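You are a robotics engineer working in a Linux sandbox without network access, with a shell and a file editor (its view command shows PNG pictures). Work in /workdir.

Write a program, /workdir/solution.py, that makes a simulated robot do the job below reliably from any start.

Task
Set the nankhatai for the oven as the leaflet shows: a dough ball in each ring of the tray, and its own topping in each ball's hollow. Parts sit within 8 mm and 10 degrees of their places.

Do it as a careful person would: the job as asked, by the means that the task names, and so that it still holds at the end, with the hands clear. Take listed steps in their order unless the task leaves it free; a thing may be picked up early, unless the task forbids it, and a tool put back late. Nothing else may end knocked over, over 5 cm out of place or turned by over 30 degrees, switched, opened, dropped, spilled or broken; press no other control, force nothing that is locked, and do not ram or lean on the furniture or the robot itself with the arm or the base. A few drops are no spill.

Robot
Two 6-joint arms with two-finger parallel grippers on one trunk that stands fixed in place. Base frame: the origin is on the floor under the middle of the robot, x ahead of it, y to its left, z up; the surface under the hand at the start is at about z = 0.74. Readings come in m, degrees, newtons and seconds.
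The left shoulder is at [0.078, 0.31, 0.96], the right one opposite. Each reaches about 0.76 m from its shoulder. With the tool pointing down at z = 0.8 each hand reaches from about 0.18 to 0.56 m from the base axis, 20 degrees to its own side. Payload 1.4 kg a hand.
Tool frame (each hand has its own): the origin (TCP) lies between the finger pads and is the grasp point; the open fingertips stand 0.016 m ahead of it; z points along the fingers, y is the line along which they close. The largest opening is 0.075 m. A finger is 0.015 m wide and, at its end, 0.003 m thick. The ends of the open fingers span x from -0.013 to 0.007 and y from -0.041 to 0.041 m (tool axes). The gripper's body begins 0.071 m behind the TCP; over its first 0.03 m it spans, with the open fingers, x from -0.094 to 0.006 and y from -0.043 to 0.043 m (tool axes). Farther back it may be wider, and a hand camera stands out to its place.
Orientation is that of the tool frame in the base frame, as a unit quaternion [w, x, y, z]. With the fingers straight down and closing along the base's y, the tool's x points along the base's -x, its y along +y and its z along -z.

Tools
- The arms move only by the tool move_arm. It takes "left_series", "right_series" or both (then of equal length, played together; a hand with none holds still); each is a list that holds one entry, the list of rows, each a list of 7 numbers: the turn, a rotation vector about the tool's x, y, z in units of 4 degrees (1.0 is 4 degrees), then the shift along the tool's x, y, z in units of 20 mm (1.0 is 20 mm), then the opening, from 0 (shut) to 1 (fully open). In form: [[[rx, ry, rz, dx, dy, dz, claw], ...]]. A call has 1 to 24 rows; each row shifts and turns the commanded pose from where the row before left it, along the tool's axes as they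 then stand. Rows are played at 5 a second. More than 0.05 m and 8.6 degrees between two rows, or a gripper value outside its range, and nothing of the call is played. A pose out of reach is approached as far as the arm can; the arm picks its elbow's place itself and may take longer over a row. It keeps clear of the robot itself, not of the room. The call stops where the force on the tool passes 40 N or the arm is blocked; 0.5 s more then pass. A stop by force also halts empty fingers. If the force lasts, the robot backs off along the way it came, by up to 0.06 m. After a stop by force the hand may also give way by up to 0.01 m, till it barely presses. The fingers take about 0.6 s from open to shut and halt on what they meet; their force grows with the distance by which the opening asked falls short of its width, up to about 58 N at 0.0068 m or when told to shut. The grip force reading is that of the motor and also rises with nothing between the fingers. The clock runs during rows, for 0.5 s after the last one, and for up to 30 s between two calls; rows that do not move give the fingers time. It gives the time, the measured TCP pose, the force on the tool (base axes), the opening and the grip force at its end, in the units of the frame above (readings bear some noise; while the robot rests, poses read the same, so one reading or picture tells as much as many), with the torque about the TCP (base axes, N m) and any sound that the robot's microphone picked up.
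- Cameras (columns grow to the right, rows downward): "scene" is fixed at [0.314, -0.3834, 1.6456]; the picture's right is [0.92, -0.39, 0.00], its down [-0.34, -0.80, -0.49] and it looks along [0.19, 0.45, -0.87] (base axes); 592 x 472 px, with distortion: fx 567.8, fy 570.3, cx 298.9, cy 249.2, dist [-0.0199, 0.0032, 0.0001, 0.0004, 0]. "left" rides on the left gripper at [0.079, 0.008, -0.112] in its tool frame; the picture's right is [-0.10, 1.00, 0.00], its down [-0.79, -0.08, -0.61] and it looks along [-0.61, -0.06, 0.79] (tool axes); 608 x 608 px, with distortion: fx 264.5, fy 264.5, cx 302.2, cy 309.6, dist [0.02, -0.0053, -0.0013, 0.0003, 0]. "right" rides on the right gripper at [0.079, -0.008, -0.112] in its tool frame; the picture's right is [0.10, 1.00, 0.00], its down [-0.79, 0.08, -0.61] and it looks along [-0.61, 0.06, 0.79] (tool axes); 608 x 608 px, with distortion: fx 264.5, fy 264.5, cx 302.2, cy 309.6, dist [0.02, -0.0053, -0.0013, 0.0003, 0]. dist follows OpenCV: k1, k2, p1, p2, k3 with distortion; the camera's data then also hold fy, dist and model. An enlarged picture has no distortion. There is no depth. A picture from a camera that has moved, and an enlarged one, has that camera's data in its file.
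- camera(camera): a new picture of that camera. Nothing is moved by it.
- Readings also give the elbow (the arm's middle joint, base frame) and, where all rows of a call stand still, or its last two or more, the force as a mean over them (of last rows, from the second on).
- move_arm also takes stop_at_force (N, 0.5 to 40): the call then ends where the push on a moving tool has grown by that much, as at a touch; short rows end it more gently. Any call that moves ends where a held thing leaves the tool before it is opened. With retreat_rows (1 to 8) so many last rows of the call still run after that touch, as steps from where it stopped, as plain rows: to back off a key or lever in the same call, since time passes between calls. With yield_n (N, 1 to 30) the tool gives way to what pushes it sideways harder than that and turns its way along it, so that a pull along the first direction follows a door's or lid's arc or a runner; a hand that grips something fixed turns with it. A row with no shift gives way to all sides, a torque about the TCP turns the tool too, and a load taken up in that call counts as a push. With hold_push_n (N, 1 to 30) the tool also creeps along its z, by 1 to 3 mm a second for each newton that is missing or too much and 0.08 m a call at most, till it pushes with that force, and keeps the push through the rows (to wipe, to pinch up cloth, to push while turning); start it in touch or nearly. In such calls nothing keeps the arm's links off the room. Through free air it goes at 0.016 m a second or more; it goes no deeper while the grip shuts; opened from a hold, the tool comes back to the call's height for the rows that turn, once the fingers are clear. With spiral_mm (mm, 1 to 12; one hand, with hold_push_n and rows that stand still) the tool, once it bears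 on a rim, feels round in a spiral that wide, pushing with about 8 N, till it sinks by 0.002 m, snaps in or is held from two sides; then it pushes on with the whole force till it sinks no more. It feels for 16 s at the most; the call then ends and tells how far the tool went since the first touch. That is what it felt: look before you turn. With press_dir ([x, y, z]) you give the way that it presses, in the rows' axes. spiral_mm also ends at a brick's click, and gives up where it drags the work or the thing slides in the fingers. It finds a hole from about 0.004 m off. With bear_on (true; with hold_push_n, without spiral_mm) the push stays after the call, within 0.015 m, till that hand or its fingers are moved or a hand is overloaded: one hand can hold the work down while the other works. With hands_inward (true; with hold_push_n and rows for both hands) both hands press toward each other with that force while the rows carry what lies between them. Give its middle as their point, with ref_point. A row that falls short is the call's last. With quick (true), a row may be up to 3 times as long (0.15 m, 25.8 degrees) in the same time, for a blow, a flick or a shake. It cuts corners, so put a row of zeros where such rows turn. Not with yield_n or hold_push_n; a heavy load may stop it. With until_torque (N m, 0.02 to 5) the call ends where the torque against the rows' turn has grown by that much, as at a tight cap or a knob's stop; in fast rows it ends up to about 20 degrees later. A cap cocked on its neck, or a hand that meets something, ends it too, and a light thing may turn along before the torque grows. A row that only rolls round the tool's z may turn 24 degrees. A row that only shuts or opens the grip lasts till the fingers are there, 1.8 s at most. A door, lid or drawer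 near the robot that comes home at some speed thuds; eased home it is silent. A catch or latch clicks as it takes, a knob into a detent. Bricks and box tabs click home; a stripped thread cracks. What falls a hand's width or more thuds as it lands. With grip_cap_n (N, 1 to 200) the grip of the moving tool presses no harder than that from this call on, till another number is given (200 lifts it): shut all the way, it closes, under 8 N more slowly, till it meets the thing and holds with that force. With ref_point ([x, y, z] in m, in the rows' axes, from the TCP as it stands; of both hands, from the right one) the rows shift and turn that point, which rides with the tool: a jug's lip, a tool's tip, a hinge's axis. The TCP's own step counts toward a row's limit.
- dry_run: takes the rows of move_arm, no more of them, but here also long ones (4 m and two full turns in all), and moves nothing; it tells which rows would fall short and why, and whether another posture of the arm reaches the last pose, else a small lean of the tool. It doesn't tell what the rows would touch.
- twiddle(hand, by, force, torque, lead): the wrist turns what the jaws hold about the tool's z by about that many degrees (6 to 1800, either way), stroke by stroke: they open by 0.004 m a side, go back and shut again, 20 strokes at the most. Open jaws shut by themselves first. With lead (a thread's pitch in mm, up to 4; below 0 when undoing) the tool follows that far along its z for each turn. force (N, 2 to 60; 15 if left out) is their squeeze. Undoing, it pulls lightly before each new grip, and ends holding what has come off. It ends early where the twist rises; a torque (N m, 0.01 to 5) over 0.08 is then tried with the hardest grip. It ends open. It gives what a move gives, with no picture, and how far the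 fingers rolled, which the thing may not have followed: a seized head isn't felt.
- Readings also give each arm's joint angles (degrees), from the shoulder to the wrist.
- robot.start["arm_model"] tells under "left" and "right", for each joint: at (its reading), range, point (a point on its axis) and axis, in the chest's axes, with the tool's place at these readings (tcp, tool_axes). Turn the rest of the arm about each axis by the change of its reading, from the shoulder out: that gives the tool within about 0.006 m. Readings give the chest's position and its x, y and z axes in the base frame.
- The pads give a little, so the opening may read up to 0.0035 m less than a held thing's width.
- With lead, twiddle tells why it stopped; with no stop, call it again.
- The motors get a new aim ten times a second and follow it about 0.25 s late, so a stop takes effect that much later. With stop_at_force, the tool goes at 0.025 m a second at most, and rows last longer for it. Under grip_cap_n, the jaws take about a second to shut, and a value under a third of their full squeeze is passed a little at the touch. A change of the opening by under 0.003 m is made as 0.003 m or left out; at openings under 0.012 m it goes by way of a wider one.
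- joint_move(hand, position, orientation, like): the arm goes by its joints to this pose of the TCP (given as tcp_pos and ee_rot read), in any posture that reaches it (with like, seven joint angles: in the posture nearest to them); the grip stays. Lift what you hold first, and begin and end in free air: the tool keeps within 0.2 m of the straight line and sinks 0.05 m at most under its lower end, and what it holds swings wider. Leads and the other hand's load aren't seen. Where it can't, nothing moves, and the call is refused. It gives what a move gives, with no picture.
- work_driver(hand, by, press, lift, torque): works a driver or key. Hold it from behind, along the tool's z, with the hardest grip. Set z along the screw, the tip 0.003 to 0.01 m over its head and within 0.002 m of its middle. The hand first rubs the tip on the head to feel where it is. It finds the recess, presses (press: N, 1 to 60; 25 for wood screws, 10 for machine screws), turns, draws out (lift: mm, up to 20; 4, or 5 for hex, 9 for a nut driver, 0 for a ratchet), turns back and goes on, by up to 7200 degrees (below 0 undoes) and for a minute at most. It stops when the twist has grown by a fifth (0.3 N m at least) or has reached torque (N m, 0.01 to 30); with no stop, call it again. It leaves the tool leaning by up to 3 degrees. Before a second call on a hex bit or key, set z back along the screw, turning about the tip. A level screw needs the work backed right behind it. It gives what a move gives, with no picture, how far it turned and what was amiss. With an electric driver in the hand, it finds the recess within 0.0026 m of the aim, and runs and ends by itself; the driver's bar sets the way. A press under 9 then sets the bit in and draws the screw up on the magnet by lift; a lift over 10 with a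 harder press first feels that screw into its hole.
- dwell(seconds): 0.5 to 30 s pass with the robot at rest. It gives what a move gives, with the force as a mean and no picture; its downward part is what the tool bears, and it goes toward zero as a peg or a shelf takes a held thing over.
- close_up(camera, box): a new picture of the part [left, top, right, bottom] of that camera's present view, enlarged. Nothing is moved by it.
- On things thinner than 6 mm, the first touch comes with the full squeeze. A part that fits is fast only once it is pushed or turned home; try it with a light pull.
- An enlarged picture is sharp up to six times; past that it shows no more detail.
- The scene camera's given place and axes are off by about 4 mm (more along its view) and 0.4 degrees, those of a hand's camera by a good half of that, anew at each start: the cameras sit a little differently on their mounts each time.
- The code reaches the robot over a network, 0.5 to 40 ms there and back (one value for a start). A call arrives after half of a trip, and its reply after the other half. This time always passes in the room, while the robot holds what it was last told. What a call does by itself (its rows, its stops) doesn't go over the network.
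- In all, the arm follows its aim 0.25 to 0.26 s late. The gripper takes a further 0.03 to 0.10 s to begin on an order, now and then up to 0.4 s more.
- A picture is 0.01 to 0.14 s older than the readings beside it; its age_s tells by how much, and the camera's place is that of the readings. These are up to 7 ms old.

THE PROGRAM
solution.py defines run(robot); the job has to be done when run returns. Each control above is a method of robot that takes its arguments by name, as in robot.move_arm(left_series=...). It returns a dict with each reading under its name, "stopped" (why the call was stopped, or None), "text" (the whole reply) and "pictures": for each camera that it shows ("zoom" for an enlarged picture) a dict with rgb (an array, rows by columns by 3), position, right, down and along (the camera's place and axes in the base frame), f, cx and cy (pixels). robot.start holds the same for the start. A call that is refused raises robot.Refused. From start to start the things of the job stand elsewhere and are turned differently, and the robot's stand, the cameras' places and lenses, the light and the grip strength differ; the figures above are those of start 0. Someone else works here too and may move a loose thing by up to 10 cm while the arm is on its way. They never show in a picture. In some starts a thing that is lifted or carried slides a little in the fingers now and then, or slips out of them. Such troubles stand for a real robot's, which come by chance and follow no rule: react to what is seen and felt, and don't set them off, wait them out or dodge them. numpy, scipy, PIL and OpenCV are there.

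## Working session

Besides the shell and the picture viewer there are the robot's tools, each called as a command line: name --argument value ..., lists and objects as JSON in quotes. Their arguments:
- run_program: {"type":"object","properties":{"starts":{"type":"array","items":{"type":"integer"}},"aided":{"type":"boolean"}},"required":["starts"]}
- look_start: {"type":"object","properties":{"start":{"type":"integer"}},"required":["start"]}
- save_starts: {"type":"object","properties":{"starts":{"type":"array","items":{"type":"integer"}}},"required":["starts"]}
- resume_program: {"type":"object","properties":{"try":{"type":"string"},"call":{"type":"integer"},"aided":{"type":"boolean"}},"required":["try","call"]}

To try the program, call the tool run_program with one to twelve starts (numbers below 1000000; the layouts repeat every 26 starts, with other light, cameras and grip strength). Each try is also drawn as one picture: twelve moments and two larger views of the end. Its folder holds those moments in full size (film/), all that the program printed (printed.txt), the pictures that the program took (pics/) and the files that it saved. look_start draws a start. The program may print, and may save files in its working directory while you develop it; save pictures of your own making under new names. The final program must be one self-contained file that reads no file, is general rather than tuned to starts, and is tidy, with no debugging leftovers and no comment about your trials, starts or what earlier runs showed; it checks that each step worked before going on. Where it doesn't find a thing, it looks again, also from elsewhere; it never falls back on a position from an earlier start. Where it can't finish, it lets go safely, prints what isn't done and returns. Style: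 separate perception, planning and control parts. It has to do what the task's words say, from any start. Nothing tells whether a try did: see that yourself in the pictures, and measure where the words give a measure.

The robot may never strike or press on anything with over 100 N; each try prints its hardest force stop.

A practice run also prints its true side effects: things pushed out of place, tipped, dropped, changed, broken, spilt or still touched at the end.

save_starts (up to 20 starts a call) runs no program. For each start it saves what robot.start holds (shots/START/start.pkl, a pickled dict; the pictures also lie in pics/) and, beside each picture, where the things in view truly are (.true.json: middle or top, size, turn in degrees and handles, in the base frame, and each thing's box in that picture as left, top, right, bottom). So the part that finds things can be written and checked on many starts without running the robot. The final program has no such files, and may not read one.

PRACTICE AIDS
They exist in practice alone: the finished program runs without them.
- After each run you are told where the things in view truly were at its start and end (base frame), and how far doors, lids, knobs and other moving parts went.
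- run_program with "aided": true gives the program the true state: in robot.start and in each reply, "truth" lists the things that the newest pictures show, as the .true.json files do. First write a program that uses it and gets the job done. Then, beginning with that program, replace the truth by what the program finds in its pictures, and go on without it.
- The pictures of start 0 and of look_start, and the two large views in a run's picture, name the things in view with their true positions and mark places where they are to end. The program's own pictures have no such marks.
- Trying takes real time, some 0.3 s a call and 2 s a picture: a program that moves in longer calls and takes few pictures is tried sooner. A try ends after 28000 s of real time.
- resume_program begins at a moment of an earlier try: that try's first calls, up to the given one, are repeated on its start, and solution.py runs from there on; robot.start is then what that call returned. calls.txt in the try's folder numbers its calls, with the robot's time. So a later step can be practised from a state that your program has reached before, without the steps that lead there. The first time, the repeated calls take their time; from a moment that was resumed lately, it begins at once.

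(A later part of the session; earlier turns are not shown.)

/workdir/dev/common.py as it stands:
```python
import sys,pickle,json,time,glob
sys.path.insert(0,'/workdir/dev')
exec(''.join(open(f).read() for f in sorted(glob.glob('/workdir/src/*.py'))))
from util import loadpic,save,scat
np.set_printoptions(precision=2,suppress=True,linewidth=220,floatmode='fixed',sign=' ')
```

```bash
cd /workdir && cat src/e_world.py src/f_plan.py src/f_plan2.py
```

```text
# ---- What is known of the table -----------------------------------------------------

class Terrain:
    """How high things stand over each place of the table."""

    def __init__(self, heights):
        self.heights = np.full(TABLE.shape, heights, np.float32)
        self._widened = {}

    def add(self, points):
        """Raises the terrain to a dense cloud of points."""
        np.maximum.at(self.heights, TABLE.cells(points), points[..., 2].astype(np.float32))
        self._widened = {}

    def height(self, points, margin=0.0):
        """The greatest height within `margin` of each point."""
        if margin not in self._widened:
            self._widened[margin] = cv2.dilate(self.heights, disc(margin / TABLE.cell))
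        return self._widened[margin][TABLE.cells(points)]

    def clearance(self, poses, points, margin=0.0):
        """How far each pose may sink before one of its points comes within `margin` of something."""
        placed = apply(poses, points)
        return (placed[..., 2] - self.height(placed, margin)).min(-1)

    def is_visible(self, part, eyes):
        """Whether nothing stands between a part and each of the eyes."""
        rays = part.centre + unit(eyes - part.centre)[..., None, :] * (part.shape.radius + MM * np.arange(5, 80, 3))[:, None]
        return (rays[..., 2] - self.height(rays, 6 * MM) > 3 * MM).all(-1)

    def meet(self, eye, point, above):
        """Where the ray from an eye through a point comes down to this height over the terrain."""
        ray = at_height(eye, point, np.arange(CLUTTER_Z, TABLE_Z, -0.5 * MM)[:, None])
        return ray[np.argmax(ray[:, 2] - self.height(ray) <= above)]


@dataclass(eq=False)
class Part:
    kind: str
    pose: np.ndarray
    score: float = 1.0      # how clearly it showed
    exact: bool = False     # measured from close by; else only its place is known, to some millimetres
    placings: int = 0       # how often it has been set in a final place
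    failures: int = 0

    @property
    def shape(self):
        return SHAPES[self.kind]

    @property
    def centre(self):
        return self.pose[:3, 3]

    def surface(self):
        if self.exact:
            return apply(self.pose, self.shape.skin)
        return self.centre + BALL.skin * (np.array([self.shape.radius] * 2 + [0.6 * self.shape.height]) + 2 * MM) / BALL.skin.max(0)


class World:
    """The tray, the boards and the parts, as last seen."""

    def __init__(self):
        self.tray = self.boards = self.clutter = self.ground = None
        self.parts = []
        self.mirages = []       # what looked like a part from afar, but not from close by

    def arrange(self, tray, boards, clutter):
        self.tray, self.boards, self.clutter = tray, boards, clutter
        points, heights = TABLE.points(TABLE_Z), np.where(clutter, CLUTTER_Z, TABLE_Z)
        for pose, size, z in [(*board, BOARD_Z) for board in boards] + [(tray, TRAY_SIZE, RIM_Z), (tray, LINER_SIZE, LINER_Z)]:
            heights[inside_plate(pose, size, points) > 0] = z
        self.ground = Terrain(heights)

    def terrain(self, without=None):
        return self._terrain(part for part in self.parts if part is not without)

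    def support(self, shape):
        """What a part of this shape may rest on."""
        return self.ground if shape is BALL else self._terrain(part for part in self.parts if part.shape is BALL)

    def _terrain(self, parts):
        terrain = Terrain(self.ground.heights)
        for part in parts:
            terrain.add(part.surface())
        return terrain

    def observe(self, *views):
        """Forgets the parts that are gone from their places and takes in those that are new."""
        for view in views:
            self.parts = [part for part in self.parts if not (
                view.lacks(part.kind, part.pose) and self.terrain(part).is_visible(part, view.eye))]
        seen = [(*candidate, view.eye) for view in views for candidate in spot_parts(view, self.tray)]
        for score, kind, point, eye in sorted(seen, key=lambda each: (SHAPES[each[1]] is not BALL, -each[0])):
            known = self.parts + [mirage for mirage in self.mirages if mirage.kind == kind]
            if not self.clutter[TABLE.cells(point)] and not any(self._explains(part, kind, eye, point) for part in known):
                centre = self.support(SHAPES[kind]).meet(eye, point, SHAPES[kind].height / 2)
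                self.parts.append(Part(kind, frame(position=centre), score))

    @staticmethod
    def _explains(part, kind, eye, point):
        """Whether what looked like a part of this kind along a ray is only this part, or its edge."""
        off = length(np.cross(part.centre - eye, unit(point - eye)))
        if part.shape is BALL and SHAPES[kind] is not BALL:
            alike = {part.kind, kind} == BROWNS
            return off < BALL.radius + 2 * MM and (alike or off > 11 * MM)
        return off < part.shape.radius + 2 * MM and (part.shape is BALL or SHAPES[kind] is not BALL)

    def record(self, part, pose, eye):
        """Takes in a part's measured pose, moved along the ray from an eye until it rests; level if it lies flat."""
        support, ray = self.support(part.shape), unit(pose[:3, 3] - eye)
        level = frame(turn(2, bearing(pose[:3, 0])), pose[:3, 3])
        for choice in [level, pose] if tilt(pose) < 12 * DEG else [pose]:
            gap = support.clearance(choice, part.shape.dots)
            if abs(gap) < (1.5 if choice is level else 2.5) * MM:
                pose = shifted(choice, gap * ray / max(-ray[2], 0.5) * [1, 1, 0] - gap * UP)
                break
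        part.pose, part.exact = pose, True
        self.parts = [other for other in self.parts
                      if other is not part and length(other.centre - part.centre) > 7 * MM] + [part]

    def ball_in(self, ring):
        """The measured ball that lies in a ring of the tray, or None."""
        centre = apply(self.tray, RINGS[ring])
        return next((part for part in self.parts
                     if part.shape is BALL and part.exact and length((part.centre - centre)[:2]) < 12 * MM), None)

    def places(self, kind):
        """The poses in which the parts of a kind are to end, by ring; toppings have none until their balls are there."""
        shape, places = SHAPES[kind], {}
        for ring in 3 * ROWS[kind] + np.arange(3):
            ball = self.ball_in(ring)
            if shape is BALL or (ball and ROWS[ball.kind] == ROWS[kind]):
                floor = apply(self.tray, RINGS[ring]) if shape is BALL else apply(ball.pose, HOLLOW_FLOOR)
                places[ring] = frame(self.tray[:3, :3], floor + shape.height / 2 * UP)
        return places

    def ring_of(self, part):
        """The ring in which a part sits as it should, or None. One that was set again may be nearer to the limits."""
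        slack = min(0.5 + 0.2 * max(part.placings - 1, 0), 0.9)
        for ring, place in self.places(part.kind).items():
            if (part.exact and length(part.centre - place[:3, 3]) < slack * MOST_SHIFT
                    and lies_differently(part.shape, part.pose, place) < slack * MOST_TURN):
                return ring
        return None

    def open_places(self, kind):
        taken = {self.ring_of(part) for part in self.parts if part.kind == kind}
        return {ring: place for ring, place in self.places(kind).items() if ring not in taken}

    def free_spots(self, without):
        """Points on the table or a board, in easy reach, round which there is room to set a part down."""
        spots = np.column_stack(combinations(np.arange(0.28, 0.53, 0.03), np.arange(-0.33, 0.55, 0.03), [0.0]))
        spots[:, 2] = self.ground.height(spots)
        around = spots[:, None] + np.vstack([radius * heading(np.arange(20) * np.pi / 10) for radius in (0, 0.018, 0.034)])
        return spots[(self.terrain(without).height(around, 12 * MM).max(1) < spots[:, 2] + MM)
                     & (self.ground.height(around).min(1) > spots[:, 2] - MM)
                     & (inside_plate(self.tray, TRAY_SIZE, spots) < 0) & (spots[:, 2] < RIM_Z)]

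# ======================================================================================
# Planning
# ======================================================================================

# A finger's outline in the tool's x and z, from the camera side round its end to the far side.
FINGER_OUTLINE = MM * np.array([
    [7, -60], [7, -40], [7, -25], [7, -12], [7, -4], [7, 2], [7, 6], [7, 10], [6.5, 13], [5.5, 16], [2.7, 16],
    [0, 16], [-2.7, 16], [-5.5, 16], [-8, 13.7], [-10.5, 11.3], [-13, 9], [-15.5, 5.5], [-18, 2], [-22, -5],
    [-24.5, -9.5], [-27, -14], [-30.5, -20], [-34, -26], [-38.5, -34], [-43, -42], [-54, -60]])
HAND_BODY = np.vstack([
    np.column_stack(combinations(np.linspace(-0.094, 0.006, 6), np.linspace(-0.045, 0.045, 5), [-0.071])),
    np.column_stack(combinations([-0.1, 0.012], [-0.05, 0.0, 0.05], [-0.105])),
    np.column_stack(combinations([0.03, 0.06, 0.08, 0.1], [-0.024, 0.0, 0.024], [-0.1])),
    np.column_stack(combinations([0.1], [-0.024, 0.0, 0.024], [-0.125])),
    np.column_stack(combinations([-0.11, 0.02], [-0.065, 0.065], [-0.19]))])
GLIMPSE_CLEARANCE, TRAVEL_CLEARANCE = 16 * MM, 12 * MM


def finger_points(*openings):
    """Points on both faces of both fingers at these openings (numbers or arrays), in the tool's frame."""
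    x, z = FINGER_OUTLINE.T
    thickness = np.interp(z, MM * np.array([-70, 0, 16]), MM * np.array([8, 5.5, 3]))
    faces = [side * (np.asarray(opening)[..., None] / 2 + face * thickness)
             for opening in openings for side in (-1, 1) for face in (0, 1)]
    return np.concatenate([np.stack(np.broadcast_arrays(x, y, z), -1) for y in faces], -2)


def hand_points(opening, load=NO_LOAD):
    return np.vstack([finger_points(opening), HAND_BODY, load])


def in_workspace(poses):
    """Whether the hand stays clear of the leaflet behind the tray and of what lies beside the table."""
    x, y, z = np.moveaxis(apply(poses, HAND_BODY), -1, 0)
    return ((x < 0.685 + 0.25 * (z - TABLE_Z)) & (x > 0.14) & (y > -0.46)).all(-1)


def travel_effort(model, joints, poses):
    return abs(model.joints_for(poses) - joints).max(-1)


def viewpoints(model, target, distances, terrain, rng, load=NO_LOAD, count=5000):
    """Poses that the arm can safely take with a target in plain view of its camera."""
    azimuth = bearing(target - model.foot)
    rotations = hand_rotation(azimuth + DEG * np.clip(rng.normal(0, 50, count), -105, 105),
                              DEG * rng.uniform(-28, 44, count), DEG * rng.uniform(-15, 15, count))
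    rays = turn(1, -DEG * rng.uniform(2, 36, count)) @ turn(0, DEG * rng.normal(0, 15, count)) @ UP
    seen = model.mount[:3, 3] + rays * rng.uniform(*distances, (count, 1))
    poses = frame(rotations, target - (rotations @ seen[..., None])[..., 0])
    poses = poses[(model.reach_margin(poses) > 4 * DEG) & in_workspace(poses)]
    return poses[terrain.clearance(poses, hand_points(OPEN, load), 15 * MM) > GLIMPSE_CLEARANCE]


def share_in_sight(model, poses, centre, radius, opening=OPEN, load=NO_LOAD):
    """The share of a level circle that the camera sees from each pose."""
    spokes = heading(np.linspace(0, 2 * np.pi, 16, endpoint=False))
    circle = centre + radius * np.vstack([spokes, spokes[::2] / 2])
    return in_sight(model.mount, apply(inverse(poses), circle), opening, load).mean(-1)


def plan_overview(model, joints, centre, radius, terrain, rng, opening=OPEN, load=NO_LOAD):
    """A pose from which the camera looks down on a patch of the table, or None."""
    poses = viewpoints(model, centre, (max(0.15, 1.4 * radius), 0.45), terrain, rng, load)
    if not len(poses):
        return None
    way = apply(poses, model.mount[:3, 3]) - centre
    merit = (6 * share_in_sight(model, poses, centre, radius, opening, load) + 2 * unit(way)[:, 2] - 2 * length(way)
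             - 0.15 * travel_effort(model, joints, poses))
    return poses[merit.argmax()]


def plan_close_look(model, joints, part, earlier, world, rng):
    """A pose for a close look at a part, from another side than the earlier directions, or None."""
    target = part.centre
    poses = viewpoints(model, target, (0.12, 0.27), world.terrain(), rng)
    eyes = apply(poses, model.mount[:3, 3])
    good = (share_in_sight(model, poses, target, 0.028) == 1) & world.terrain(part).is_visible(part, eyes)
    if not good.any():
        return None
    poses, way = poses[good], eyes[good] - target
    if earlier:
        novelty = np.minimum(np.arccos(np.clip(unit(way) @ np.array(earlier).T, -1, 1)).min(1), 60 * DEG)
    else:
        novelty = np.minimum(np.arcsin(unit(way)[:, 2]), 70 * DEG)
    return poses[(novelty - 2.5 * length(way) - 0.2 * travel_effort(model, joints, poses)).argmax()]


def plan_calibration_view(model, joints, tray, terrain, rng, count=6000):
    """A working posture unlike those sighted so far from which the camera sees most of the rings, or None."""
    tips = np.column_stack([rng.uniform(0.27, 0.64, count), -model.sign * rng.uniform(-0.15, 0.55, count),
                            rng.uniform(0.81, 0.88, count) + (0.04 if len(model.sightings) < 2 else 0)])
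    rotations = hand_rotation(bearing(tips - model.foot) + DEG * np.clip(rng.normal(0, 50, count), -100, 100),
                              DEG * rng.uniform(-25, 42, count), DEG * rng.uniform(-12, 12, count))
    poses = frame(rotations, tips - rotations @ FINGERTIP)
    poses = poses[(model.reach_margin(poses) > DEG * (20 if len(model.sightings) < 3 else 6)) & in_workspace(poses)]
    poses = poses[terrain.clearance(poses, hand_points(OPEN), 15 * MM) > GLIMPSE_CLEARANCE]
    rings = apply(tray, RINGS)
    way = apply(poses, model.mount[:3, 3])[:, None] - rings
    sharp = way[..., 2] / length(way) ** 2 > 1.25
    seen = (in_sight(model.mount, apply(inverse(poses), rings)) & sharp).sum(1)
    poses = poses[seen >= min(seen.max(initial=0), 8 if len(model.sightings) < 2 else 5)]
    if not len(poses):
        return None
    done = np.array([sighting[0] for sighting in model.sightings] or [joints])
    novelty = length((model.joints_for(poses)[:, None] - done) * [2, 1, 1, 1, 1, 0.5]).min(1)
    return poses[(np.minimum(novelty, 1.5) - 0.15 * travel_effort(model, joints, poses)).argmax()]


def eased(steps):
    """Shares of a way, from the first step to the last, that start and end gently."""
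    share = np.arange(1, steps + 1) / steps
    return 0.3 * share + 0.7 * share * share * (3 - 2 * share)


def plan_travel(model, start, goal, terrain, points):
    """Joints along a way between two poses that keeps `points` of the tool's frame over the terrain."""
    first, last = model.joints_for(start), model.joints_for(goal)
    extent = difference(start, goal)
    steps = int(np.ceil(max(2, length(extent[:3]) / 0.026, length(extent[3:]) / (5 * DEG), abs(last - first).max() / (5.5 * DEG))))
    poses = model.tool_pose(first + (last - first) * eased(steps)[:, None], 0.0)
    lift = np.maximum(TRAVEL_CLEARANCE - terrain.clearance(poses, points, 15 * MM), 0)
    apart = abs(np.arange(steps)[:, None] - np.arange(steps))
    lift = np.maximum((lift - 5 * MM * np.maximum(apart - 1, 0)).max(1), 0)
    return model.joints_for(np.concatenate([shifted(poses, lift[:, None] * UP), goal[None]]))


def plan_glide(model, start, goal, play, stride=6 * MM):
    """Joints along the straight way between two poses."""
    extent = difference(start, goal)
    steps = int(np.ceil(max(1, length(extent[:3]) / stride, length(extent[3:]) / (2 * DEG))))
    return model.joints_for(np.array([nudged(start, share * extent) for share in eased(steps)]), play)



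# ---- Taking a part and setting it down ----------------------------------------------
# Choices are compared by their risk: a sum of penalties for everything that leaves little room for error.

TIP_CLEARANCE, DROP = 1.2 * MM, 0.8 * MM        # how far fingers and a part that is let go stay over what is below
RELEASE_GAP = 3.5 * MM      # by how much each finger opens to let go
PITCHES = (-46 * DEG, 51 * DEG)
STEP_RISK = 0.25            # of every further move


@dataclass
class Grasps:
    """Ways to pinch one part; indexing gives some of them, or one."""

    holds: np.ndarray       # the tool's pose in the part's frame
    widths: np.ndarray
    openings: np.ndarray    # with which the fingers come down
    risks: np.ndarray

    def __getitem__(self, index):
        return Grasps(self.holds[index], self.widths[index], self.openings[index], self.risks[index])

    def __len__(self):
        return len(self.risks)


@dataclass
class Move:
    """One arm takes a part with a grasp and lets it go over a setting, the pose in which it meets its support."""

    side: str
    grasp: Grasps
    setting: np.ndarray
    release: np.ndarray     # the tool's pose
    risk: float
    ring: int = None        # if the setting is the part's final place


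def pad_depth(points):
    """How far points of the tool's frame lie inside the outline of the fingers."""
    hull = cv2.convexHull((FINGER_OUTLINE / MM).astype(np.float32))[:, 0] * MM
    inward = unit(np.roll(hull, -1, 0) - hull)[:, ::-1] * [-1, 1]
    return (points[:, [0, 2]] @ inward.T - (hull * inward).sum(1)).min(1)


def reach_risk(model, poses):
    """Infinite out of reach; high where the stretched arm lands less surely, or the camera gets a flat view."""
    margin, elbow = model.reach_margin(poses), model.backward(poses)[..., 2]
    risk = (0.4 * np.exp((LEAST_ELBOW - elbow) / (12 * DEG)) + 0.1 * np.exp(-abs(margin) / (3 * DEG))
            + np.where(poses[..., 2, 0] < 0, 0.2, 0.1) * poses[..., 2, 0] ** 2)
    return np.where(margin > 0, risk, np.inf)


def room_risk(poses, fingers, terrain):
    """Infinite where the hand would touch something, and high where it comes close."""
    body, crowding = terrain.clearance(poses, HAND_BODY, 12 * MM), -terrain.clearance(poses, fingers, 4 * MM)
    risk = 0.2 * np.exp(-np.maximum(body, 0) / (4 * MM)) + 0.15 * np.clip(crowding / (5 * MM), 0, 1)
    return np.where((body > 2 * MM) & in_workspace(poses), risk, np.inf)


def propose_grasps(shape, pose, others, rng, count=8000):
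    """Ways to pinch a part that lies at a pose on the terrain `others`, whichever arm may reach them."""
    axes, slacks = map(np.array, zip(*shape.grip_axes))
    choice, off = rng.integers(len(axes), size=count), rng.normal(0, 0.5, (count, 3)) * rng.random((count, 1)) ** 2
    lines = (pose[:3, :3] @ spin(off * slacks[choice, None]) @ axes[choice, :, None])[..., 0] * rng.choice([-1, 1], (count, 1))
    choice, off, lines = (each[abs(lines[:, 2]) < 0.75] for each in (choice, off, lines))
    count = len(choice)
    rotations = hand_rotation(bearing(lines) - np.pi / 2, rng.uniform(*PITCHES, count), np.arcsin(lines[:, 2]))

    reach = axes @ shape.corners.T
    ends = [np.exp((side * reach - (side * reach).max(1, keepdims=True)) / (0.2 * MM)) for side in (-1, 1)]
    middles = apply(pose, sum(end @ shape.corners / end.sum(1, keepdims=True) for end in ends) / 2)[choice]
    pads = np.column_stack([rng.uniform(-4, 3, count), np.zeros(count), rng.uniform(9, 12, count)]) * MM
    tools = frame(rotations, middles - (rotations @ pads[..., None])[..., 0])
    widths, gaps = np.ptp(reach, axis=1)[choice], rng.choice([3, 4.5, 6, 6, 9], count) * MM

    whole = Terrain(others.heights)
    whole.add(apply(pose, shape.skin))
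    open_fingers, closing = finger_points(widths + 2 * gaps), finger_points(widths + gaps, widths)
    room = np.minimum(whole.clearance(tools, open_fingers, 1.5 * MM), others.clearance(tools, closing, MM))
    tools = shifted(tools, np.maximum(TIP_CLEARANCE - room, 0)[:, None] * UP)
    depth = pad_depth(apply(inverse(tools), middles[:, None])[:, 0])
    lengthwise = (axes[choice, 0] == 1) & (not shape.is_round)
    risks = (0.3 * length(off) ** 2 + 0.5 * lines[:, 2] ** 2 + 0.4 * np.exp(-gaps / (3 * MM)) + 0.15 * lengthwise
             + 0.5 * np.exp(-np.maximum(depth, -5 * MM) / (1.5 * MM)) + room_risk(tools, open_fingers, others))
    return Grasps(inverse(pose) @ tools, widths, widths + 2 * gaps, risks)[risks < 2]


def within_reach(model, grasps, pose, most=900):
    """Those grasps that an arm reaches when the part lies at this pose."""
    risks = grasps.risks + reach_risk(model, pose @ grasps.holds)
    return replace(grasps, risks=risks)[np.nonzero(risks < 2)[0][:most]]


def rate_releases(model, shape, grasps, settings, terrain, extra=0.0, most=4000):
    """For pairs of grasp and setting: the tool's poses for letting go, and the risks of taking and letting go."""
    tools = settings @ grasps.holds
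    risks = grasps.risks + extra + reach_risk(model, tools) + 0.3 * tools[:, 2, 1] ** 2
    risks[tools[:, 2, 2] > -np.cos(55 * DEG)] = np.inf
    order = np.argsort(risks)
    risks[order[most:]] = np.inf
    best = order[:most][np.isfinite(risks[order[:most]])]
    fingers = finger_points(grasps.widths[best], grasps.widths[best] + 2 * RELEASE_GAP)
    lift = np.maximum(TIP_CLEARANCE - terrain.clearance(tools[best], fingers, MM),
                      DROP - terrain.clearance(settings[best], shape.dots))
    tools[best] = shifted(tools[best], lift[:, None] * UP)
    risks[best] += np.where(lift < 7.5 * MM, 0.2 * (lift / (4 * MM)) ** 2, np.inf) + room_risk(tools[best], fingers, terrain)
    return tools, risks


def best_move(model, shape, grasps, settings, terrain, extra=0.0):
    """The least risky of some pairs of grasp and setting, or None."""
    tools, risks = rate_releases(model, shape, grasps, settings, terrain, extra)
    if not np.isfinite(risks).any():
        return None
    best = risks.argmin()
    return Move(model.side, grasps[best], settings[best], tools[best], risks[best])


def least_risky(moves):
    return min((move for move in moves if move), key=lambda move: move.risk, default=None)


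def variants(setting, spins, leans, rng):
    """A setting under several turns about the vertical and with slight leans, and what those leans add to the risk."""
    lean = rng.normal(0, 4 * DEG, (leans, len(spins), 3)) * [1, 1, 0] * (np.arange(leans) > 0)[:, None, None]
    rotations = (spin(lean) @ turn(2, spins) @ setting[:3, :3]).reshape(-1, 3, 3)
    return frame(rotations, setting[:3, 3]), 0.1 * (length(lean).ravel() / (5 * DEG)) ** 2


def place_variants(shape, place, rng):
    return variants(place, *((np.arange(24) * np.pi / 12, 2) if shape.is_round else (np.zeros(1), 12)), rng)


def pairs(grasps, settings, extra):
    """Every grasp with every setting."""
    first, second = combinations(np.arange(len(grasps)), np.arange(len(settings)))
    return grasps[first], settings[second], extra[second]


def plan_placing(model, shape, grasps, places, terrain, rng):
    """The best move straight to one of the final places, or None."""
    moves = []
    for ring, place in places.items():
        held, settings, extra = pairs(grasps, *place_variants(shape, place, rng))
        move = best_move(model, shape, held, settings, terrain, extra)
        if move:
            move.ring = ring
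            moves.append(move)
    return least_risky(moves)


def onward_risks(models, shape, settings, places, terrain, rng):
    """For upright settings on open ground: the least risk with which some arm takes the part on to a final place."""
    risks = np.full(len(settings), 3.0)
    flat = Terrain(TABLE_Z)
    upright = frame(position=[0.4, 0.0, TABLE_Z + shape.height / 2])
    grasps = propose_grasps(shape, upright, flat, rng, 2000)
    for model in models:
        best = np.full(len(grasps), np.inf)
        for place in places.values():
            held, finals, extra = pairs(grasps, *(place_variants(shape, place, rng) if not shape.is_round
                                                  else (place[None], np.zeros(1))))
            best = np.minimum(best, rate_releases(model, shape, held, finals, terrain, extra)[1].reshape(len(grasps), -1).min(1))
        chosen = np.argsort(best + 0.2 * rng.random(len(best)))[:120]
        risks = np.minimum(risks, (best[chosen] + reach_risk(model, settings[:, None] @ grasps.holds[chosen])).min(1))
    return risks


def plan_relay(model, shape, grasps, settings, onward, terrain, rng):
    """The best move to one of some upright settings, each with the risk of going on from there; or None."""
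    held, settings, extra = pairs(grasps[np.argsort(grasps.risks + 0.3 * rng.random(len(grasps)))[:250]], settings, onward)
    return best_move(model, shape, held, settings, terrain, extra + STEP_RISK)


@cache
def resting_tilts(shape):
    """Directions in a part's frame, and the tilt at which it is likely to rest when let go with each pointing up."""
    count = 2500
    ups = turn(2, 2.39996 * np.arange(count)) @ turn(1, np.arccos(np.linspace(1, -1, count))) @ UP
    nearest = cKDTree(ups).query(ups, 19)[1]
    heights = -(ups @ (shape.corners - shape.centre_of_mass).T).min(1)
    lower = nearest[np.arange(count), heights[nearest[:, :7]].argmin(1)]
    for _ in range(6):
        lower = lower[lower]
    return ups, np.arccos(ups[lower, 2])[nearest].mean(1)


def plan_righting(model, shape, grasps, spots, terrain, rng, count=30000):
    """The move to a free spot after which a part lies as nearly upright as one grasp allows, or None."""
    if not len(grasps) or not len(spots):
        return None
    held, spots = grasps[rng.integers(len(grasps), size=count)], spots[rng.integers(len(spots), size=count)]
    yaws = rng.uniform(-np.pi, np.pi, count)
    rotations = hand_rotation(yaws, rng.uniform(*PITCHES, count), rng.normal(0, 10 * DEG, count)) @ inverse(held.holds)[:, :3, :3]
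    settings = frame(rotations, spots - (rotations[:, 2] @ shape.corners.T).min(1)[:, None] * UP)
    ups, tilts = resting_tilts(shape)
    left = 0.8 * tilts[cKDTree(ups).query(rotations[:, 2])[1]] + 0.2 * tilt(settings)
    # A part that is not upright yet should lie where the hand can take it again at either end of its swing.
    swings = hand_rotation(yaws[:, None], np.array(PITCHES) * 0.9)
    stuck = (model.reach_margin(frame(swings, spots[:, None] - swings @ FINGERTIP)) < 0).any(1) & (left > 25 * DEG)
    return best_move(model, shape, held, settings, terrain, left / (30 * DEG) + 0.4 * stuck + 2 * STEP_RISK + 1)


def plan_move(models, world, part, places, rng):
    """The next move for a part: to one of its places, or else to a spot from which it gets there better. Or None."""
    shape, terrain, spots = part.shape, world.terrain(part), world.free_spots(part)
    proposed = propose_grasps(shape, part.pose, terrain, rng)
    options = [(model, within_reach(model, proposed, part.pose)) for model in models]
    options = [(model, grasps) for model, grasps in options if len(grasps)]
    move = least_risky(plan_placing(model, shape, grasps, places, terrain, rng) for model, grasps in options)
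    if not len(spots) or (move and move.risk < 2.5 * STEP_RISK):
        return move
    near = spots[np.argsort(length(spots - part.centre) + 0.3 * rng.random(len(spots)))[:14]]
    settings = frame(turn(2, np.arange(24)[:, None] * np.pi / 12), near + shape.height / 2 * UP).reshape(-1, 4, 4)
    onward = onward_risks(models, shape, settings, places, terrain, rng) if places else np.zeros(len(settings))
    move = least_risky([move] + [plan_relay(model, shape, grasps, settings, onward, terrain, rng) for model, grasps in options])
    if move and tilt(part.pose) < 15 * DEG:
        return move
    return least_risky([move] + [plan_righting(model, shape, grasps, spots, terrain, rng) for model, grasps in options])


def adapt_move(model, world, part, move, rng):
    """A move adapted to the latest grasp and table; to a free spot if its aim no longer works. Or None."""
    shape, terrain, held = part.shape, world.terrain(), move.grasp[None]
    if move.ring is None:
        aim, spins = move.setting, DEG * np.arange(-6, 7, 3)
    else:
        aim, spins = world.open_places(part.kind).get(move.ring), np.zeros(1)
        if aim is not None and shape.is_round:
            aim, spins = frame(turn(2, bearing(move.setting[:3, 0])), aim[:3, 3]), DEG * np.arange(-180, 180, 5)
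    if aim is not None:
        settings, extra = variants(aim, spins, 30, rng)
        held_so, settings, extra = pairs(held, settings, extra + 0.2 * np.tile(abs(spins), 30))
        adapted = best_move(model, shape, held_so, settings, terrain, extra)
        if adapted:
            return replace(adapted, ring=move.ring)
    return plan_righting(model, shape, held, world.free_spots(None), terrain, rng)


def hover_over(pose, terrain, points):
    """The pose raised so far that the hand can travel from or to it."""
    return shifted(pose, max(TRAVEL_CLEARANCE - terrain.clearance(pose, points, 15 * MM), 8 * MM) * UP)
```

```bash
cd /workdir && cat dev/trace.py dev/exp7.py dev/runlog.py dev/t_surv.py; ls runs/014_start6 runs/014_start19; ls runs/014_start6/pics | head -20; ls runs/014_start6/pics | wc -l; du -sh runs; df -h /workdir
```

```text
# ---- development tracing (never part of the final file)
import pickle, time, traceback
np.set_printoptions(precision=1, suppress=True, linewidth=220, floatmode='fixed', sign=' ')
LOG = dict(outl=[], views=[], cal={}, snaps=[])
class Tap:
    def __init__(s, robot): s.r = robot; s.start = robot.start; s.Refused = robot.Refused; s.last = robot.start; s.n = 0; s.truth = []; s.pic = None; s.clock = 0
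    def __getattr__(s, n):
        def f(**k):
            s.last = getattr(s.r, n)(**k); s.n += 1; s.clock = s.last.get('clock', s.clock)
            if n in ('camera', 'close_up'): s.truth = s.last.get('truth') or []; s.pic = list(s.last['pictures'].values())[0]
            if s.last.get('stopped'): P('STOPPED', s.last['text'][:400].replace('\n', ' | '))
            for line in s.last.get('text', '').split('\n'):
                if 'sound' in line.lower() or 'thud' in line.lower(): P('SOUND', line)
            return s.last
        return f
TAP = None
def P(*a): print(f'[{TAP.n} {TAP.clock:.0f}s]', *a, flush=True)
def desc(T): return 'y%.0f p%.0f r%.0f' % (wrap(bearing(T[:3, 1]) - np.pi / 2) / DEG, np.arctan2(-T[2, 0], -T[2, 2]) / DEG, np.arcsin(T[2, 1]) / DEG)
def pdesc(T): return '%s t%.0f yaw%.0f' % (T[:3, 3] * 1000, tilt(T) / DEG, bearing(T[:3, 0]) / DEG)
OFF = [np.eye(4)]
def vs_truth(kind, pose):
    m = [t for t in TAP.truth if kind in t['name']]
    if not m: return ''
    pose = OFF[0] @ pose
    t = min(m, key=lambda t: length(pose[:3, 3] - t['centre']))
    return '| err %s true t%d dyaw %.0f' % ((pose[:3, 3] - t['centre']) * 1000, t['tilt'], 0 if SHAPES[kind].is_round else wrap(bearing(pose[:3, 0]) - t['yaw'] * DEG) / DEG)
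def hook(owner, name):
    old = getattr(owner, name) if isinstance(owner, type) else owner[name]
    def deco(f):
        def new(*a, **k): return f(old, *a, **k)
        if isinstance(owner, type): setattr(owner, name, staticmethod(new) if isinstance(owner.__dict__[name], staticmethod) else new)
        else: owner[name] = new
    return deco
G = globals()
def meta(p): return {k: v for k, v in p.items() if k != 'rgb'}
def dump(): pickle.dump(LOG, open('log.pkl', 'wb'))
@hook(Scout, 'locate_tray')
def _(old, s):
    T = old(s); tt = [t for t in TAP.truth if 'tray' in t['name']]
    if tt: OFF[0] = tray_pose(*tt[0]['centre'][:2], tt[0]['yaw'] * DEG) @ inverse(T)
    P('tray', pdesc(T)); LOG['off'] = OFF[0]; return T
@hook(ArmModel, 'learn')
def _(old, m, joints, play, camera, cov):
    tip = inverse(m.mount)[:3, 3]; m.errs = getattr(m, 'errs', []) + [length(apply(m.camera_pose(joints, play), tip) - apply(camera, tip)) * 1000]
    old(m, joints, play, camera, cov)
@hook(Scout, 'calibrate')
def _(old, s, arm, tray):
    old(s, arm, tray); P('calibrated', arm.side, np.array(arm.model.errs), 'cast', arm.cast * 100)
    LOG['cal'][arm.side] = dict(err=arm.model._errors, cast=arm.cast, sight=arm.model.sightings)
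@hook(Scout, 'survey')
def _(old, s, tray, wide=False):
    old(s, tray, wide); w = s.world
    P('survey', wide, [np.round(b[1] * 1000).tolist() for b in w.boards], ' '.join('%s(%.0f,%.0f)%.2f' % (p.kind[:4], *p.centre[:2] * 1000, p.score) for p in w.parts))
    LOG['table'] = (w.tray, w.boards, np.packbits(w.clutter))
@hook(Arm, 'view')
def _(old, a):
    v = old(a); LOG['views'].append(dict(n=TAP.n, side=a.side, pose=v.picture.pose, opening=a.opening, load=a.load, meta=meta(TAP.pic))); return v
@hook(World, 'observe')
def _(old, w, *views):
    before = list(w.parts); old(w, *views)
    d = lambda p: '%s(%.0f,%.0f,%.0f)%.2f' % (p.kind[:4], *p.centre * 1000, p.score)
    gone, new = [d(p) for p in before if p not in w.parts], [d(p) for p in w.parts if p not in before]
    if before and (gone or new): P('  observe: gone', gone, 'new', new)
@hook(Scout, 'outline')
def _(old, arm, kind, centre):
    o = old(arm, kind, centre)
    LOG['outl'].append(dict(n=TAP.n, side=arm.side, kind=kind, guess=centre.copy(), pose=arm.camera_pose, tool=arm.pose, opening=arm.opening, held=len(arm.load) > 0, meta=meta(TAP.pic), truth=TAP.truth, ok=o is not None))
    if o is None: P('   no outline', kind, centre * 1000)
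    return o
FITS = []
@hook(G, 'fit_part')
def _(old, shape, outlines, guess, spread=None):
    f = old(shape, outlines, guess, spread); FITS.append('%s%.0f' % ('' if f.matches else 'BAD', min(f.lead, 99)))
    LOG['outl'][-1].setdefault('fits', []).append(dict(guess=guess, spread=spread, pose=f.pose, matches=f.matches, count=len(outlines))); return f
def fits():
    s = ','.join(FITS); FITS.clear(); return s
@hook(Scout, 'inspect')
def _(old, s, part):
    old(s, part)
    if part in s.world.parts:
        pl = s.world.places(part.kind); near = min(pl.values(), key=lambda T: length(T[:3, 3] - part.centre), default=None)
        extra = '' if near is None or length(near[:3, 3] - part.centre) > 0.02 else 'PLACE off %s turn %.1f ring %s' % ((part.centre - near[:3, 3]) * 1000, lies_differently(part.shape, part.pose, near) / DEG, s.world.ring_of(part))
        P('inspect', part.kind, pdesc(part.pose), fits(), vs_truth(part.kind, part.pose), extra)
    else: P('inspect', part.kind, part.centre * 1000, 'MIRAGE' if part in s.world.mirages else 'GONE', fits(), vs_truth(part.kind, part.pose))
@hook(Scout, 'remeasure')
def _(old, s, arm, part):
    T = old(s, arm, part); P('  remeasure', part.kind, 'CHANGED' if T is None else (T[:3, 3] - part.centre) * 1000, fits(), vs_truth(part.kind, part.pose if T is None else T)); return T
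@hook(G, 'plan_move')
def _(old, models, world, part, places, rng):
    LOG['snaps'].append(dict(n=TAP.n, part=world.parts.index(part), parts=[dict(vars(p)) for p in world.parts])); dump()
    t0 = time.process_time(); mv = old(models, world, part, places, rng)
    if mv is None: P('PLAN NONE', part.kind)
    else: P('PLAN', part.kind, mv.side, 'w%.1f gap%.1f' % (mv.grasp.widths * 1000, (mv.grasp.openings - mv.grasp.widths) * 500), desc(part.pose @ mv.grasp.holds), 'r%.2f' % mv.grasp.risks, '-> ring', mv.ring, pdesc(mv.setting), desc(mv.release), 'drop %.1f' % (1000 * (mv.release - mv.setting @ mv.grasp.holds)[2, 3]), 'risk %.2f' % mv.risk, '%.1fs' % (time.process_time() - t0))
    return mv
@hook(Arm, 'settle')
def _(old, a, goal, *b):
    n = TAP.n; ok = old(a, goal, *b)
    P('  settle', ok, 'calls', TAP.n - n, 'miss', (apply(a.pose, FINGERTIP) - apply(goal, FINGERTIP)) * 1000, 'rot', rotation_between(goal, a.pose) / DEG, 'elbow %.0f' % (a.joints[2] / DEG), 'F', TAP.last[a.side + '_wrist_force']); return ok
@hook(Arm, 'set_opening')
def _(old, a, w):
    n, c = TAP.n, TAP.clock; old(a, w); P('  opening %.1f -> %.1f' % (w * 1000, a.opening * 1000), 'calls', TAP.n - n, '%.1fs' % (TAP.clock - c), 'grip', TAP.last[a.side + '_grip_force'])
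@hook(Transfer, 'measure_hold')
def _(old, t, spread):
    before = t.held_pose(); r = old(t, spread); d = difference(before, t.held_pose())
    P('  hold', d[:3] * 1000, d[3:] / DEG, fits(), 'w%.1f' % (t.arm.opening * 1000), 't%.0f' % (tilt(t.held_pose()) / DEG), vs_truth(t.part.kind, t.held_pose())); return r
@hook(Transfer, 'adapt')
def _(old, t):
    ring = t.move.ring; ok = old(t)
    if not ok or ring != t.move.ring: P('  ADAPT', ok, ring, '->', t.move.ring)
    return ok
@hook(Transfer, 'run')
def _(old, t):
    ok = old(t)
    if not ok: P('TRANSFER FAILED')
    return ok
_run = run
def run(robot):
    global TAP
    TAP = Tap(robot); t0 = time.time()
    try: _run(TAP)
    except Exception: traceback.print_exc(); print(traceback.format_exc())
    P('real %.0fs cpu %.0fs' % (time.time() - t0, time.process_time())); dump()
def raw(arm, w, rows=3, **k):
    arm.claw = w / OPEN; c = TAP.clock; arm._send([arm.aim] * rows, **k)
    return '%.1f:%.1f/%.1fN(%.1fs)' % (w * 1000, arm.opening * 1000, TAP.last[arm.side + '_grip_force'], TAP.clock - c)
def _run(robot):
    s = Scout(robot); s.prepare(); w = s.world; models = [a.model for a in s.arms.values()]
    for kind in ('cardamom', 'cocoa', 'cherry', 'almond', 'pistachio'):
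        part = min([p for p in w.parts if p.kind == kind and p.score > 0.78 and inside_plate(w.tray, TRAY_SIZE, p.centre) < 0], key=lambda p: p.centre[0])
        s.inspect(part)
        if not part.exact: continue
        mv = plan_move(models, w, part, {}, s.rng); arm = s.arm(mv.side); g = mv.grasp; T = w.terrain()
        arm.travel(hover_over(part.pose @ g.holds, T, hand_points(g.openings)), T, g.openings)
        seen = s.remeasure(arm, part)
        if seen is None: continue
        arm.settle(seen @ g.holds, MM, 0.8 * MM, 1.2 * MM); W = float(g.widths)
        for cap in ((200, 2) if kind == 'cardamom' else (3,)):
            out = []
            for d in ((-1, 1, 2, 3, 4, 5, 6, 7) if part.shape is BALL else (0, 1, 2, 3, 4, 5, 6)):
                raw(arm, W + 7 * MM, 1, grip_cap_n=cap); out.append(raw(arm, W - d * MM, 1) + ' ' + raw(arm, W - d * MM, 3))
                if TAP.last[arm.side + '_grip_force'] > 5.5: break
                if d in (1, 5): arm.close_up(part.centre, part.shape.radius + 10 * MM)
            P(kind, 'cap', cap, '\n   '.join([''] + out))
        raw(arm, W + 7 * MM, 1); arm.rise(T)
    s.park()
def load_log(run):
    L=pickle.load(open(f'../runs/{run}/log.pkl','rb'));L['run']=run;L['models']={}
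    for h,c in L['cal'].items():
        m=ArmModel(h);m._set_errors(c['err']);L['models'][h]=m
    return L
def log_pic(L,e):
    f=glob.glob(f"../runs/{L['run']}/pics/{e['n']:03d}_*.png")[0];d=dict(e['meta']);d['rgb']=cv2.imread(f)[:,:,::-1].copy()
    return Picture(d,e['pose'],L['cal'][e['side']]['cast'])
def log_view(L,e): return TableView(log_pic(L,e),L['models'][e['side']].mount,e['opening'],e['load'])
def stitched(V,W):
    im=np.zeros(TABLE.shape+(3,),np.float32);w=np.zeros(TABLE.shape)+1e-9
    for v in V:
        P=v.grid.points(BOARD_Z);k=v.shows(P)/length(P-v.eye)**8;im[v.window]+=v.picture.sample(P)*k[...,None];w[v.window]+=k
    im=(im/w[...,None]).astype(np.uint8).copy();P=TABLE.points(TABLE_Z)
    for b in W.boards+[(W.tray,TRAY_SIZE)]: im[abs(inside_plate(*b,P))<0.0006]=(0,255,255)
    im[W.clutter&~morph(W.clutter,'narrow',2*MM)]=(255,0,255)
    for p in W.parts: c=TABLE.cells(p.centre);cv2.circle(im,(int(c[1]),int(c[0])),24 if p.shape is BALL else 13,(255,255,255),1)
    for v in V: c=TABLE.cells(v.eye);cv2.circle(im,(int(c[1]),int(c[0])),5,(0,255,0),-1)
    return im[::-1,::-1]
exec(open('common.py').read());exec(open('runlog.py').read())
ims=[]
for run in sys.argv[1:]:
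    L=load_log(run);V=[log_view(L,e) for e in L['views'][:10]];W=World();tray=L['table'][0];W.arrange(tray,*map_table(V,tray));W.observe(*V)
    print(run,[np.round(b[1]*1000) for b in W.boards],len(W.parts),[f'{p.kind[:4]}{p.centre[:2]}{p.score:.2f}' for p in W.parts if p.score<0.9 and p.shape is not BALL]);print([v.eye for v in V])
    ims.append(cv2.resize(stitched(V,W),None,fx=0.66,fy=0.66,interpolation=cv2.INTER_AREA))
while len(ims)%2: ims.append(0*ims[0])
save('a',np.vstack([np.hstack(ims[k:k+2]) for k in range(0,len(ims),2)]))
save('b',np.vstack([np.hstack([cv2.resize(v.picture.rgb,(360,360),interpolation=cv2.INTER_AREA) for v in V[k:k+5]]) for k in (0,5)]).astype(np.uint8))
runs/014_start19:
calls.txt
film
film.png
log.pkl
printed.txt
solution.py

runs/014_start6:
calls.txt
film
film.png
log.pkl
pics
printed.txt
solution.py
000_left.json
000_left.png
000_right.json
000_right.png
000_scene.json
000_scene.png
004_scene.json
004_scene.png
006_left.json
006_left.png
009_left.json
009_left.png
011_left.json
011_left.png
014_left.json
014_left.png
018_left.json
018_left.png
021_left.json
021_left.png
1708
2.3G	runs
Filesystem      Size  Used Avail Use% Mounted on
/dev/vda        252G  3.8G   78G   5% /
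```

```bash
cd /workdir && for r in 015_start6 015_start18 016_start6 016_start18; do echo == $r; tail -n 22 runs/$r/printed.txt | cut -c1-260; done; ls runs/016_start6 runs/016_start18; tail -n 12 runs/016_start6/calls.txt | cut -c1-400
```

```text
== 015_start6
[78 172s] PLAN cardamom left w41.4 gap9.0 y-70 p3 r0 r0.05 -> ring None [ 280.0  390.0  748.5] t0 yaw-120 y-67 p3 r0 drop 0.8 risk 0.31 1.4s
[80 177s]   remeasure cardamom [ 0.4 -0.6 -0.5] 99 | err [ 0.2  0.8  0.0] true t0 dyaw 0
[83 183s]   settle True calls 3 miss [-0.3 -0.1  0.8] rot [-0.3 -0.3  0.2] elbow 78 F [-3.2, -1.8, 1.2]
[90 189s] pic 1
Traceback (most recent call last):
  File "solution.py", line 2004, in run
    try: _run(TAP)
         ~~~~^^^^^
  File "solution.py", line 2026, in _run
    if TAP.last[arm.side + '_grip_force'] > 5.5: break
       ~~~~~~~~^^^^^^^^^^^^^^^^^^^^^^^^^^
KeyError: 'left_grip_force'
Traceback (most recent call last):
  File "solution.py", line 2004, in run
    try: _run(TAP)
         ~~~~^^^^^
  File "solution.py", line 2026, in _run
    if TAP.last[arm.side + '_grip_force'] > 5.5: break
       ~~~~~~~~^^^^^^^^^^^^^^^^^^^^^^^^^^
KeyError: 'left_grip_force'

[90 189s] real 210s cpu 27s
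== 015_start18
[79 183s] PLAN cardamom left w41.4 gap9.0 y-0 p1 r0 r0.05 -> ring None [ 280.0  390.0  748.5] t0 yaw-60 y-60 p1 r0 drop 0.8 risk 0.30 1.3s
[81 188s]   remeasure cardamom [ 0.3 -0.2  0.3] 99 | err [ 1.0  0.1  0.8] true t0 dyaw 0
[82 190s]   settle True calls 1 miss [-0.9 -0.3  0.5] rot [-0.0  0.1 -0.0] elbow 81 F [-3.6, -1.3, -0.3]
[89 196s] pic 1
Traceback (most recent call last):
  File "solution.py", line 2004, in run
    try: _run(TAP)
         ~~~~^^^^^
  File "solution.py", line 2026, in _run
    if TAP.last[arm.side + '_grip_force'] > 5.5: break
       ~~~~~~~~^^^^^^^^^^^^^^^^^^^^^^^^^^
KeyError: 'left_grip_force'
Traceback (most recent call last):
  File "solution.py", line 2004, in run
    try: _run(TAP)
         ~~~~^^^^^
  File "solution.py", line 2026, in _run
    if TAP.last[arm.side + '_grip_force'] > 5.5: break
       ~~~~~~~~^^^^^^^^^^^^^^^^^^^^^^^^^^
KeyError: 'left_grip_force'

[89 196s] real 216s cpu 29s
== 016_start6
                                                        ~~~^^^^^^^^^^^^^^^^^^^^
  File "solution.py", line 2008, in raw
    arm.claw = w / OPEN; c = TAP.clock; arm._send([arm.aim] * rows, **k)
                                        ~~~~~~~~~^^^^^^^^^^^^^^^^^^^^^^^
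  File "solution.py", line 1518, in _send
    raise Blocked(reply["stopped"])
<run_path>.Blocked: stopped in row 1 (left hand): the held thing left the tool; the commanded pose is now the measured one
Traceback (most recent call last):
  File "solution.py", line 2004, in run
    try: _run(TAP)
         ~~~~^^^^^
  File "solution.py", line 2024, in _run
    raw(arm, W + 7 * MM, 1, grip_cap_n=cap); out.append(raw(arm, W - d * MM, 1) + ' ' + raw(arm, W - d * MM, 3))
                                                        ~~~^^^^^^^^^^^^^^^^^^^^
  File "solution.py", line 2008, in raw
    arm.claw = w / OPEN; c = TAP.clock; arm._send([arm.aim] * rows, **k)
                                        ~~~~~~~~~^^^^^^^^^^^^^^^^^^^^^^^
  File "solution.py", line 1518, in _send
    raise Blocked(reply["stopped"])
<run_path>.Blocked: stopped in row 1 (left hand): the held thing left the tool; the commanded pose is now the measured one

[95 193s] real 175s cpu 25s
== 016_start18
                                                        ~~~^^^^^^^^^^^^^^^^^^^^
  File "solution.py", line 2008, in raw
    arm.claw = w / OPEN; c = TAP.clock; arm._send([arm.aim] * rows, **k)
                                        ~~~~~~~~~^^^^^^^^^^^^^^^^^^^^^^^
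  File "solution.py", line 1518, in _send
    raise Blocked(reply["stopped"])
<run_path>.Blocked: stopped in row 1 (left hand): the held thing left the tool; the commanded pose is now the measured one
Traceback (most recent call last):
  File "solution.py", line 2004, in run
    try: _run(TAP)
         ~~~~^^^^^
  File "solution.py", line 2024, in _run
    raw(arm, W + 7 * MM, 1, grip_cap_n=cap); out.append(raw(arm, W - d * MM, 1) + ' ' + raw(arm, W - d * MM, 3))
                                                        ~~~^^^^^^^^^^^^^^^^^^^^
  File "solution.py", line 2008, in raw
    arm.claw = w / OPEN; c = TAP.clock; arm._send([arm.aim] * rows, **k)
                                        ~~~~~~~~~^^^^^^^^^^^^^^^^^^^^^^^
  File "solution.py", line 1518, in _send
    raise Blocked(reply["stopped"])
<run_path>.Blocked: stopped in row 1 (left hand): the held thing left the tool; the commanded pose is now the measured one

[95 204s] real 183s cpu 28s
runs/016_start18:
calls.txt
film
film.png
log.pkl
pics
printed.txt
solution.py

runs/016_start6:
calls.txt
film
film.png
log.pkl
pics
printed.txt
solution.py
84 183.0 s move_arm
85 183.7 s move_arm
86 184.8 s move_arm
87 185.6 s move_arm
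88 186.5 s move_arm
89 187.7 s move_arm
90 187.7 s close_up
91 188.7 s move_arm
92 189.4 s move_arm
93 190.6 s move_arm
94 191.3 s move_arm
95 192.9 s move_arm
```

```bash
cd /workdir/dev && export OMP_NUM_THREADS=1 OPENBLAS_NUM_THREADS=1 && cat common.py && python t_surv.py 016_start6 016_start18 2>&1 | cut -c1-900
```

```text
import sys,pickle,json,time,glob
sys.path.insert(0,'/workdir/dev')
exec(''.join(open(f).read() for f in sorted(glob.glob('/workdir/src/*.py'))))
from util import loadpic,save,scat
np.set_printoptions(precision=2,suppress=True,linewidth=220,floatmode='fixed',sign=' ')
Traceback (most recent call last):
  File "/workdir/dev/t_surv.py", line 4, in <module>
    L=load_log(run);V=[log_view(L,e) for e in L['views'][:10]];W=World();tray=L['table'][0];W.arrange(tray,*map_table(V,tray));W.observe(*V)
                       ~~~~~~~~^^^^^
  File "<string>", line 9, in log_view
  File "<string>", line 7, in log_pic
IndexError: list index out of range
```

```bash
cd /workdir/dev && python - <<'E'
import pickle
L=pickle.load(open('../runs/016_start6/log.pkl','rb'))
print([ (e['n'],e['side']) for e in L['views']])
E
ls ../runs/016_start6/pics | grep png | tr '\n' ' '; grep -n "camera\|close_up" ../runs/016_start6/calls.txt | awk '{print $1}' | cut -d: -f2 | tr '\n' ' '; cat ../runs/016_start6/printed.txt | head -30 | cut -c1-700
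```

```text
[(53, 'left'), (55, 'left'), (57, 'left'), (59, 'left'), (61, 'left'), (63, 'left'), (65, 'left'), (68, 'right'), (70, 'right'), (72, 'right'), (76, 'left')]
000_left.png 000_right.png 000_scene.png 003_scene.png 005_left.png 008_left.png 010_left.png 013_left.png 017_left.png 020_left.png 022_left.png 025_left.png 027_left.png 030_left.png 034_right.png 038_right.png 041_right.png 045_right.png 048_right.png 050_right.png 053_right.png 055_right.png 059_right.png 063_right.png 065_scene.png 067_left.png 070_left.png 072_left.png 075_left.png 077_left.png 080_left.png 082_left.png 086_right.png 088_right.png 091_right.png 095_zoom.png 096_left.png 099_zoom.png 101_zoom.png 112_zoom.png 3 5 7 9 11 14 16 18 20 22 24 27 30 32 35 37 39 41 43 46 49 51 53 55 57 59 61 63 65 68 70 72 75 76 78 80 90 [3 5s] tray [ 540.5  127.8  744.0] t0 yaw-90
[24 47s] calibrated left [ 11.8   5.1   3.6   1.1   3.9   0.8   1.5   0.6   0.4   0.8] cast [ 14.5  27.2]
[49 105s] calibrated right [ 8.9  2.8  2.1  0.6  1.1  1.1  0.4  0.5  0.5  0.8] cast [ 14.1  25.1]
[51 109s] tray [ 540.5  127.8  744.0] t0 yaw-90
[72 146s] survey False [[193.0, 192.0], [192.0, 230.0]] rose(533,459)0.93 rose(608,423)0.93 rose(519,528)0.92 card(461,497)0.92 card(540,387)0.91 coco(626,484)0.91 coco(429,338)0.91 card(608,349)0.91 coco(547,314)0.89 almo(520,-47)0.99 almo(576,-98)0.98 almo(596,-208)0.96 pist(507,-239)0.94 pist(564,-207)0.92 pist(445,-155)0.86 cher(495,-154)0.86 cher(433,-48)0.81 cher(421,-202)0.79
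[78 171s] inspect cardamom [ 460.6  497.7  756.5] t0 yaw-2 79 | err [-0.5  1.0  0.5] true t0 dyaw 0 
[78 171s] PLAN cardamom left w41.4 gap9.0 y-70 p-0 r0 r0.04 -> ring None [ 280.0  390.0  748.5] t0 yaw180 y113 p-0 r0 drop 0.8 risk 0.30 1.2s
[80 176s]   remeasure cardamom [ 0.9 -0.2 -0.3] 99 | err [ 0.4  0.9  0.2] true t0 dyaw 0
[83 182s]   settle True calls 3 miss [-0.4  0.2  0.6] rot [-0.1 -0.0  0.2] elbow 78 F [-2.9, -0.6, 0.9]
[95 193s] STOPPED clock: 192.9 | left_tcp_pos: [0.4584, 0.495, 0.7644] | left_ee_rot: [-0.014, 0.543, 0.839, -0.02] | left_wrist_force: [-0.9, 0.4, -0.2] | left_mean force: [-3.71, -1.16, 0.56] | left_ft_torque: [-0.01, 0.04, 0.01] | left_grip_width: 0.0382 | left_grip_force: 0.6 | left_joint angles: [-20.4, 53.1, 0.0, 77.7, 52.1, 89.9, -86.2] | left_elbow: [0.2761, 0.3808, 1.1191] | right_tcp_pos: [0.2769, -0.3217, 0.8797] | right_ee_r
Traceback (most recent call last):
  File "solution.py", line 2004, in run
    try: _run(TAP)
         ~~~~^^^^^
  File "solution.py", line 2024, in _run
    raw(arm, W + 7 * MM, 1, grip_cap_n=cap); out.append(raw(arm, W - d * MM, 1) + ' ' + raw(arm, W - d * MM, 3))
                                                        ~~~^^^^^^^^^^^^^^^^^^^^
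  File "solution.py", line 2008, in raw
    arm.claw = w / OPEN; c = TAP.clock; arm._send([arm.aim] * rows, **k)
                                        ~~~~~~~~~^^^^^^^^^^^^^^^^^^^^^^^
  File "solution.py", line 1518, in _send
    raise Blocked(reply["stopped"])
<run_path>.Blocked: stopped in row 1 (left hand): the held thing left the tool; the commanded pose is now the measured one
Traceback (most recent call last):
  File "solution.py", line 2004, in run
    try: _run(TAP)
         ~~~~^^^^^
  File "solution.py", line 2024, in _run
    raw(arm, W + 7 * MM, 1, grip_cap_n=cap); out.append(raw(arm, W - d * MM, 1) + ' ' + raw(arm, W - d * MM, 3))
                                                        ~~~^^^^^^^^^^^^^^^^^^^^
```

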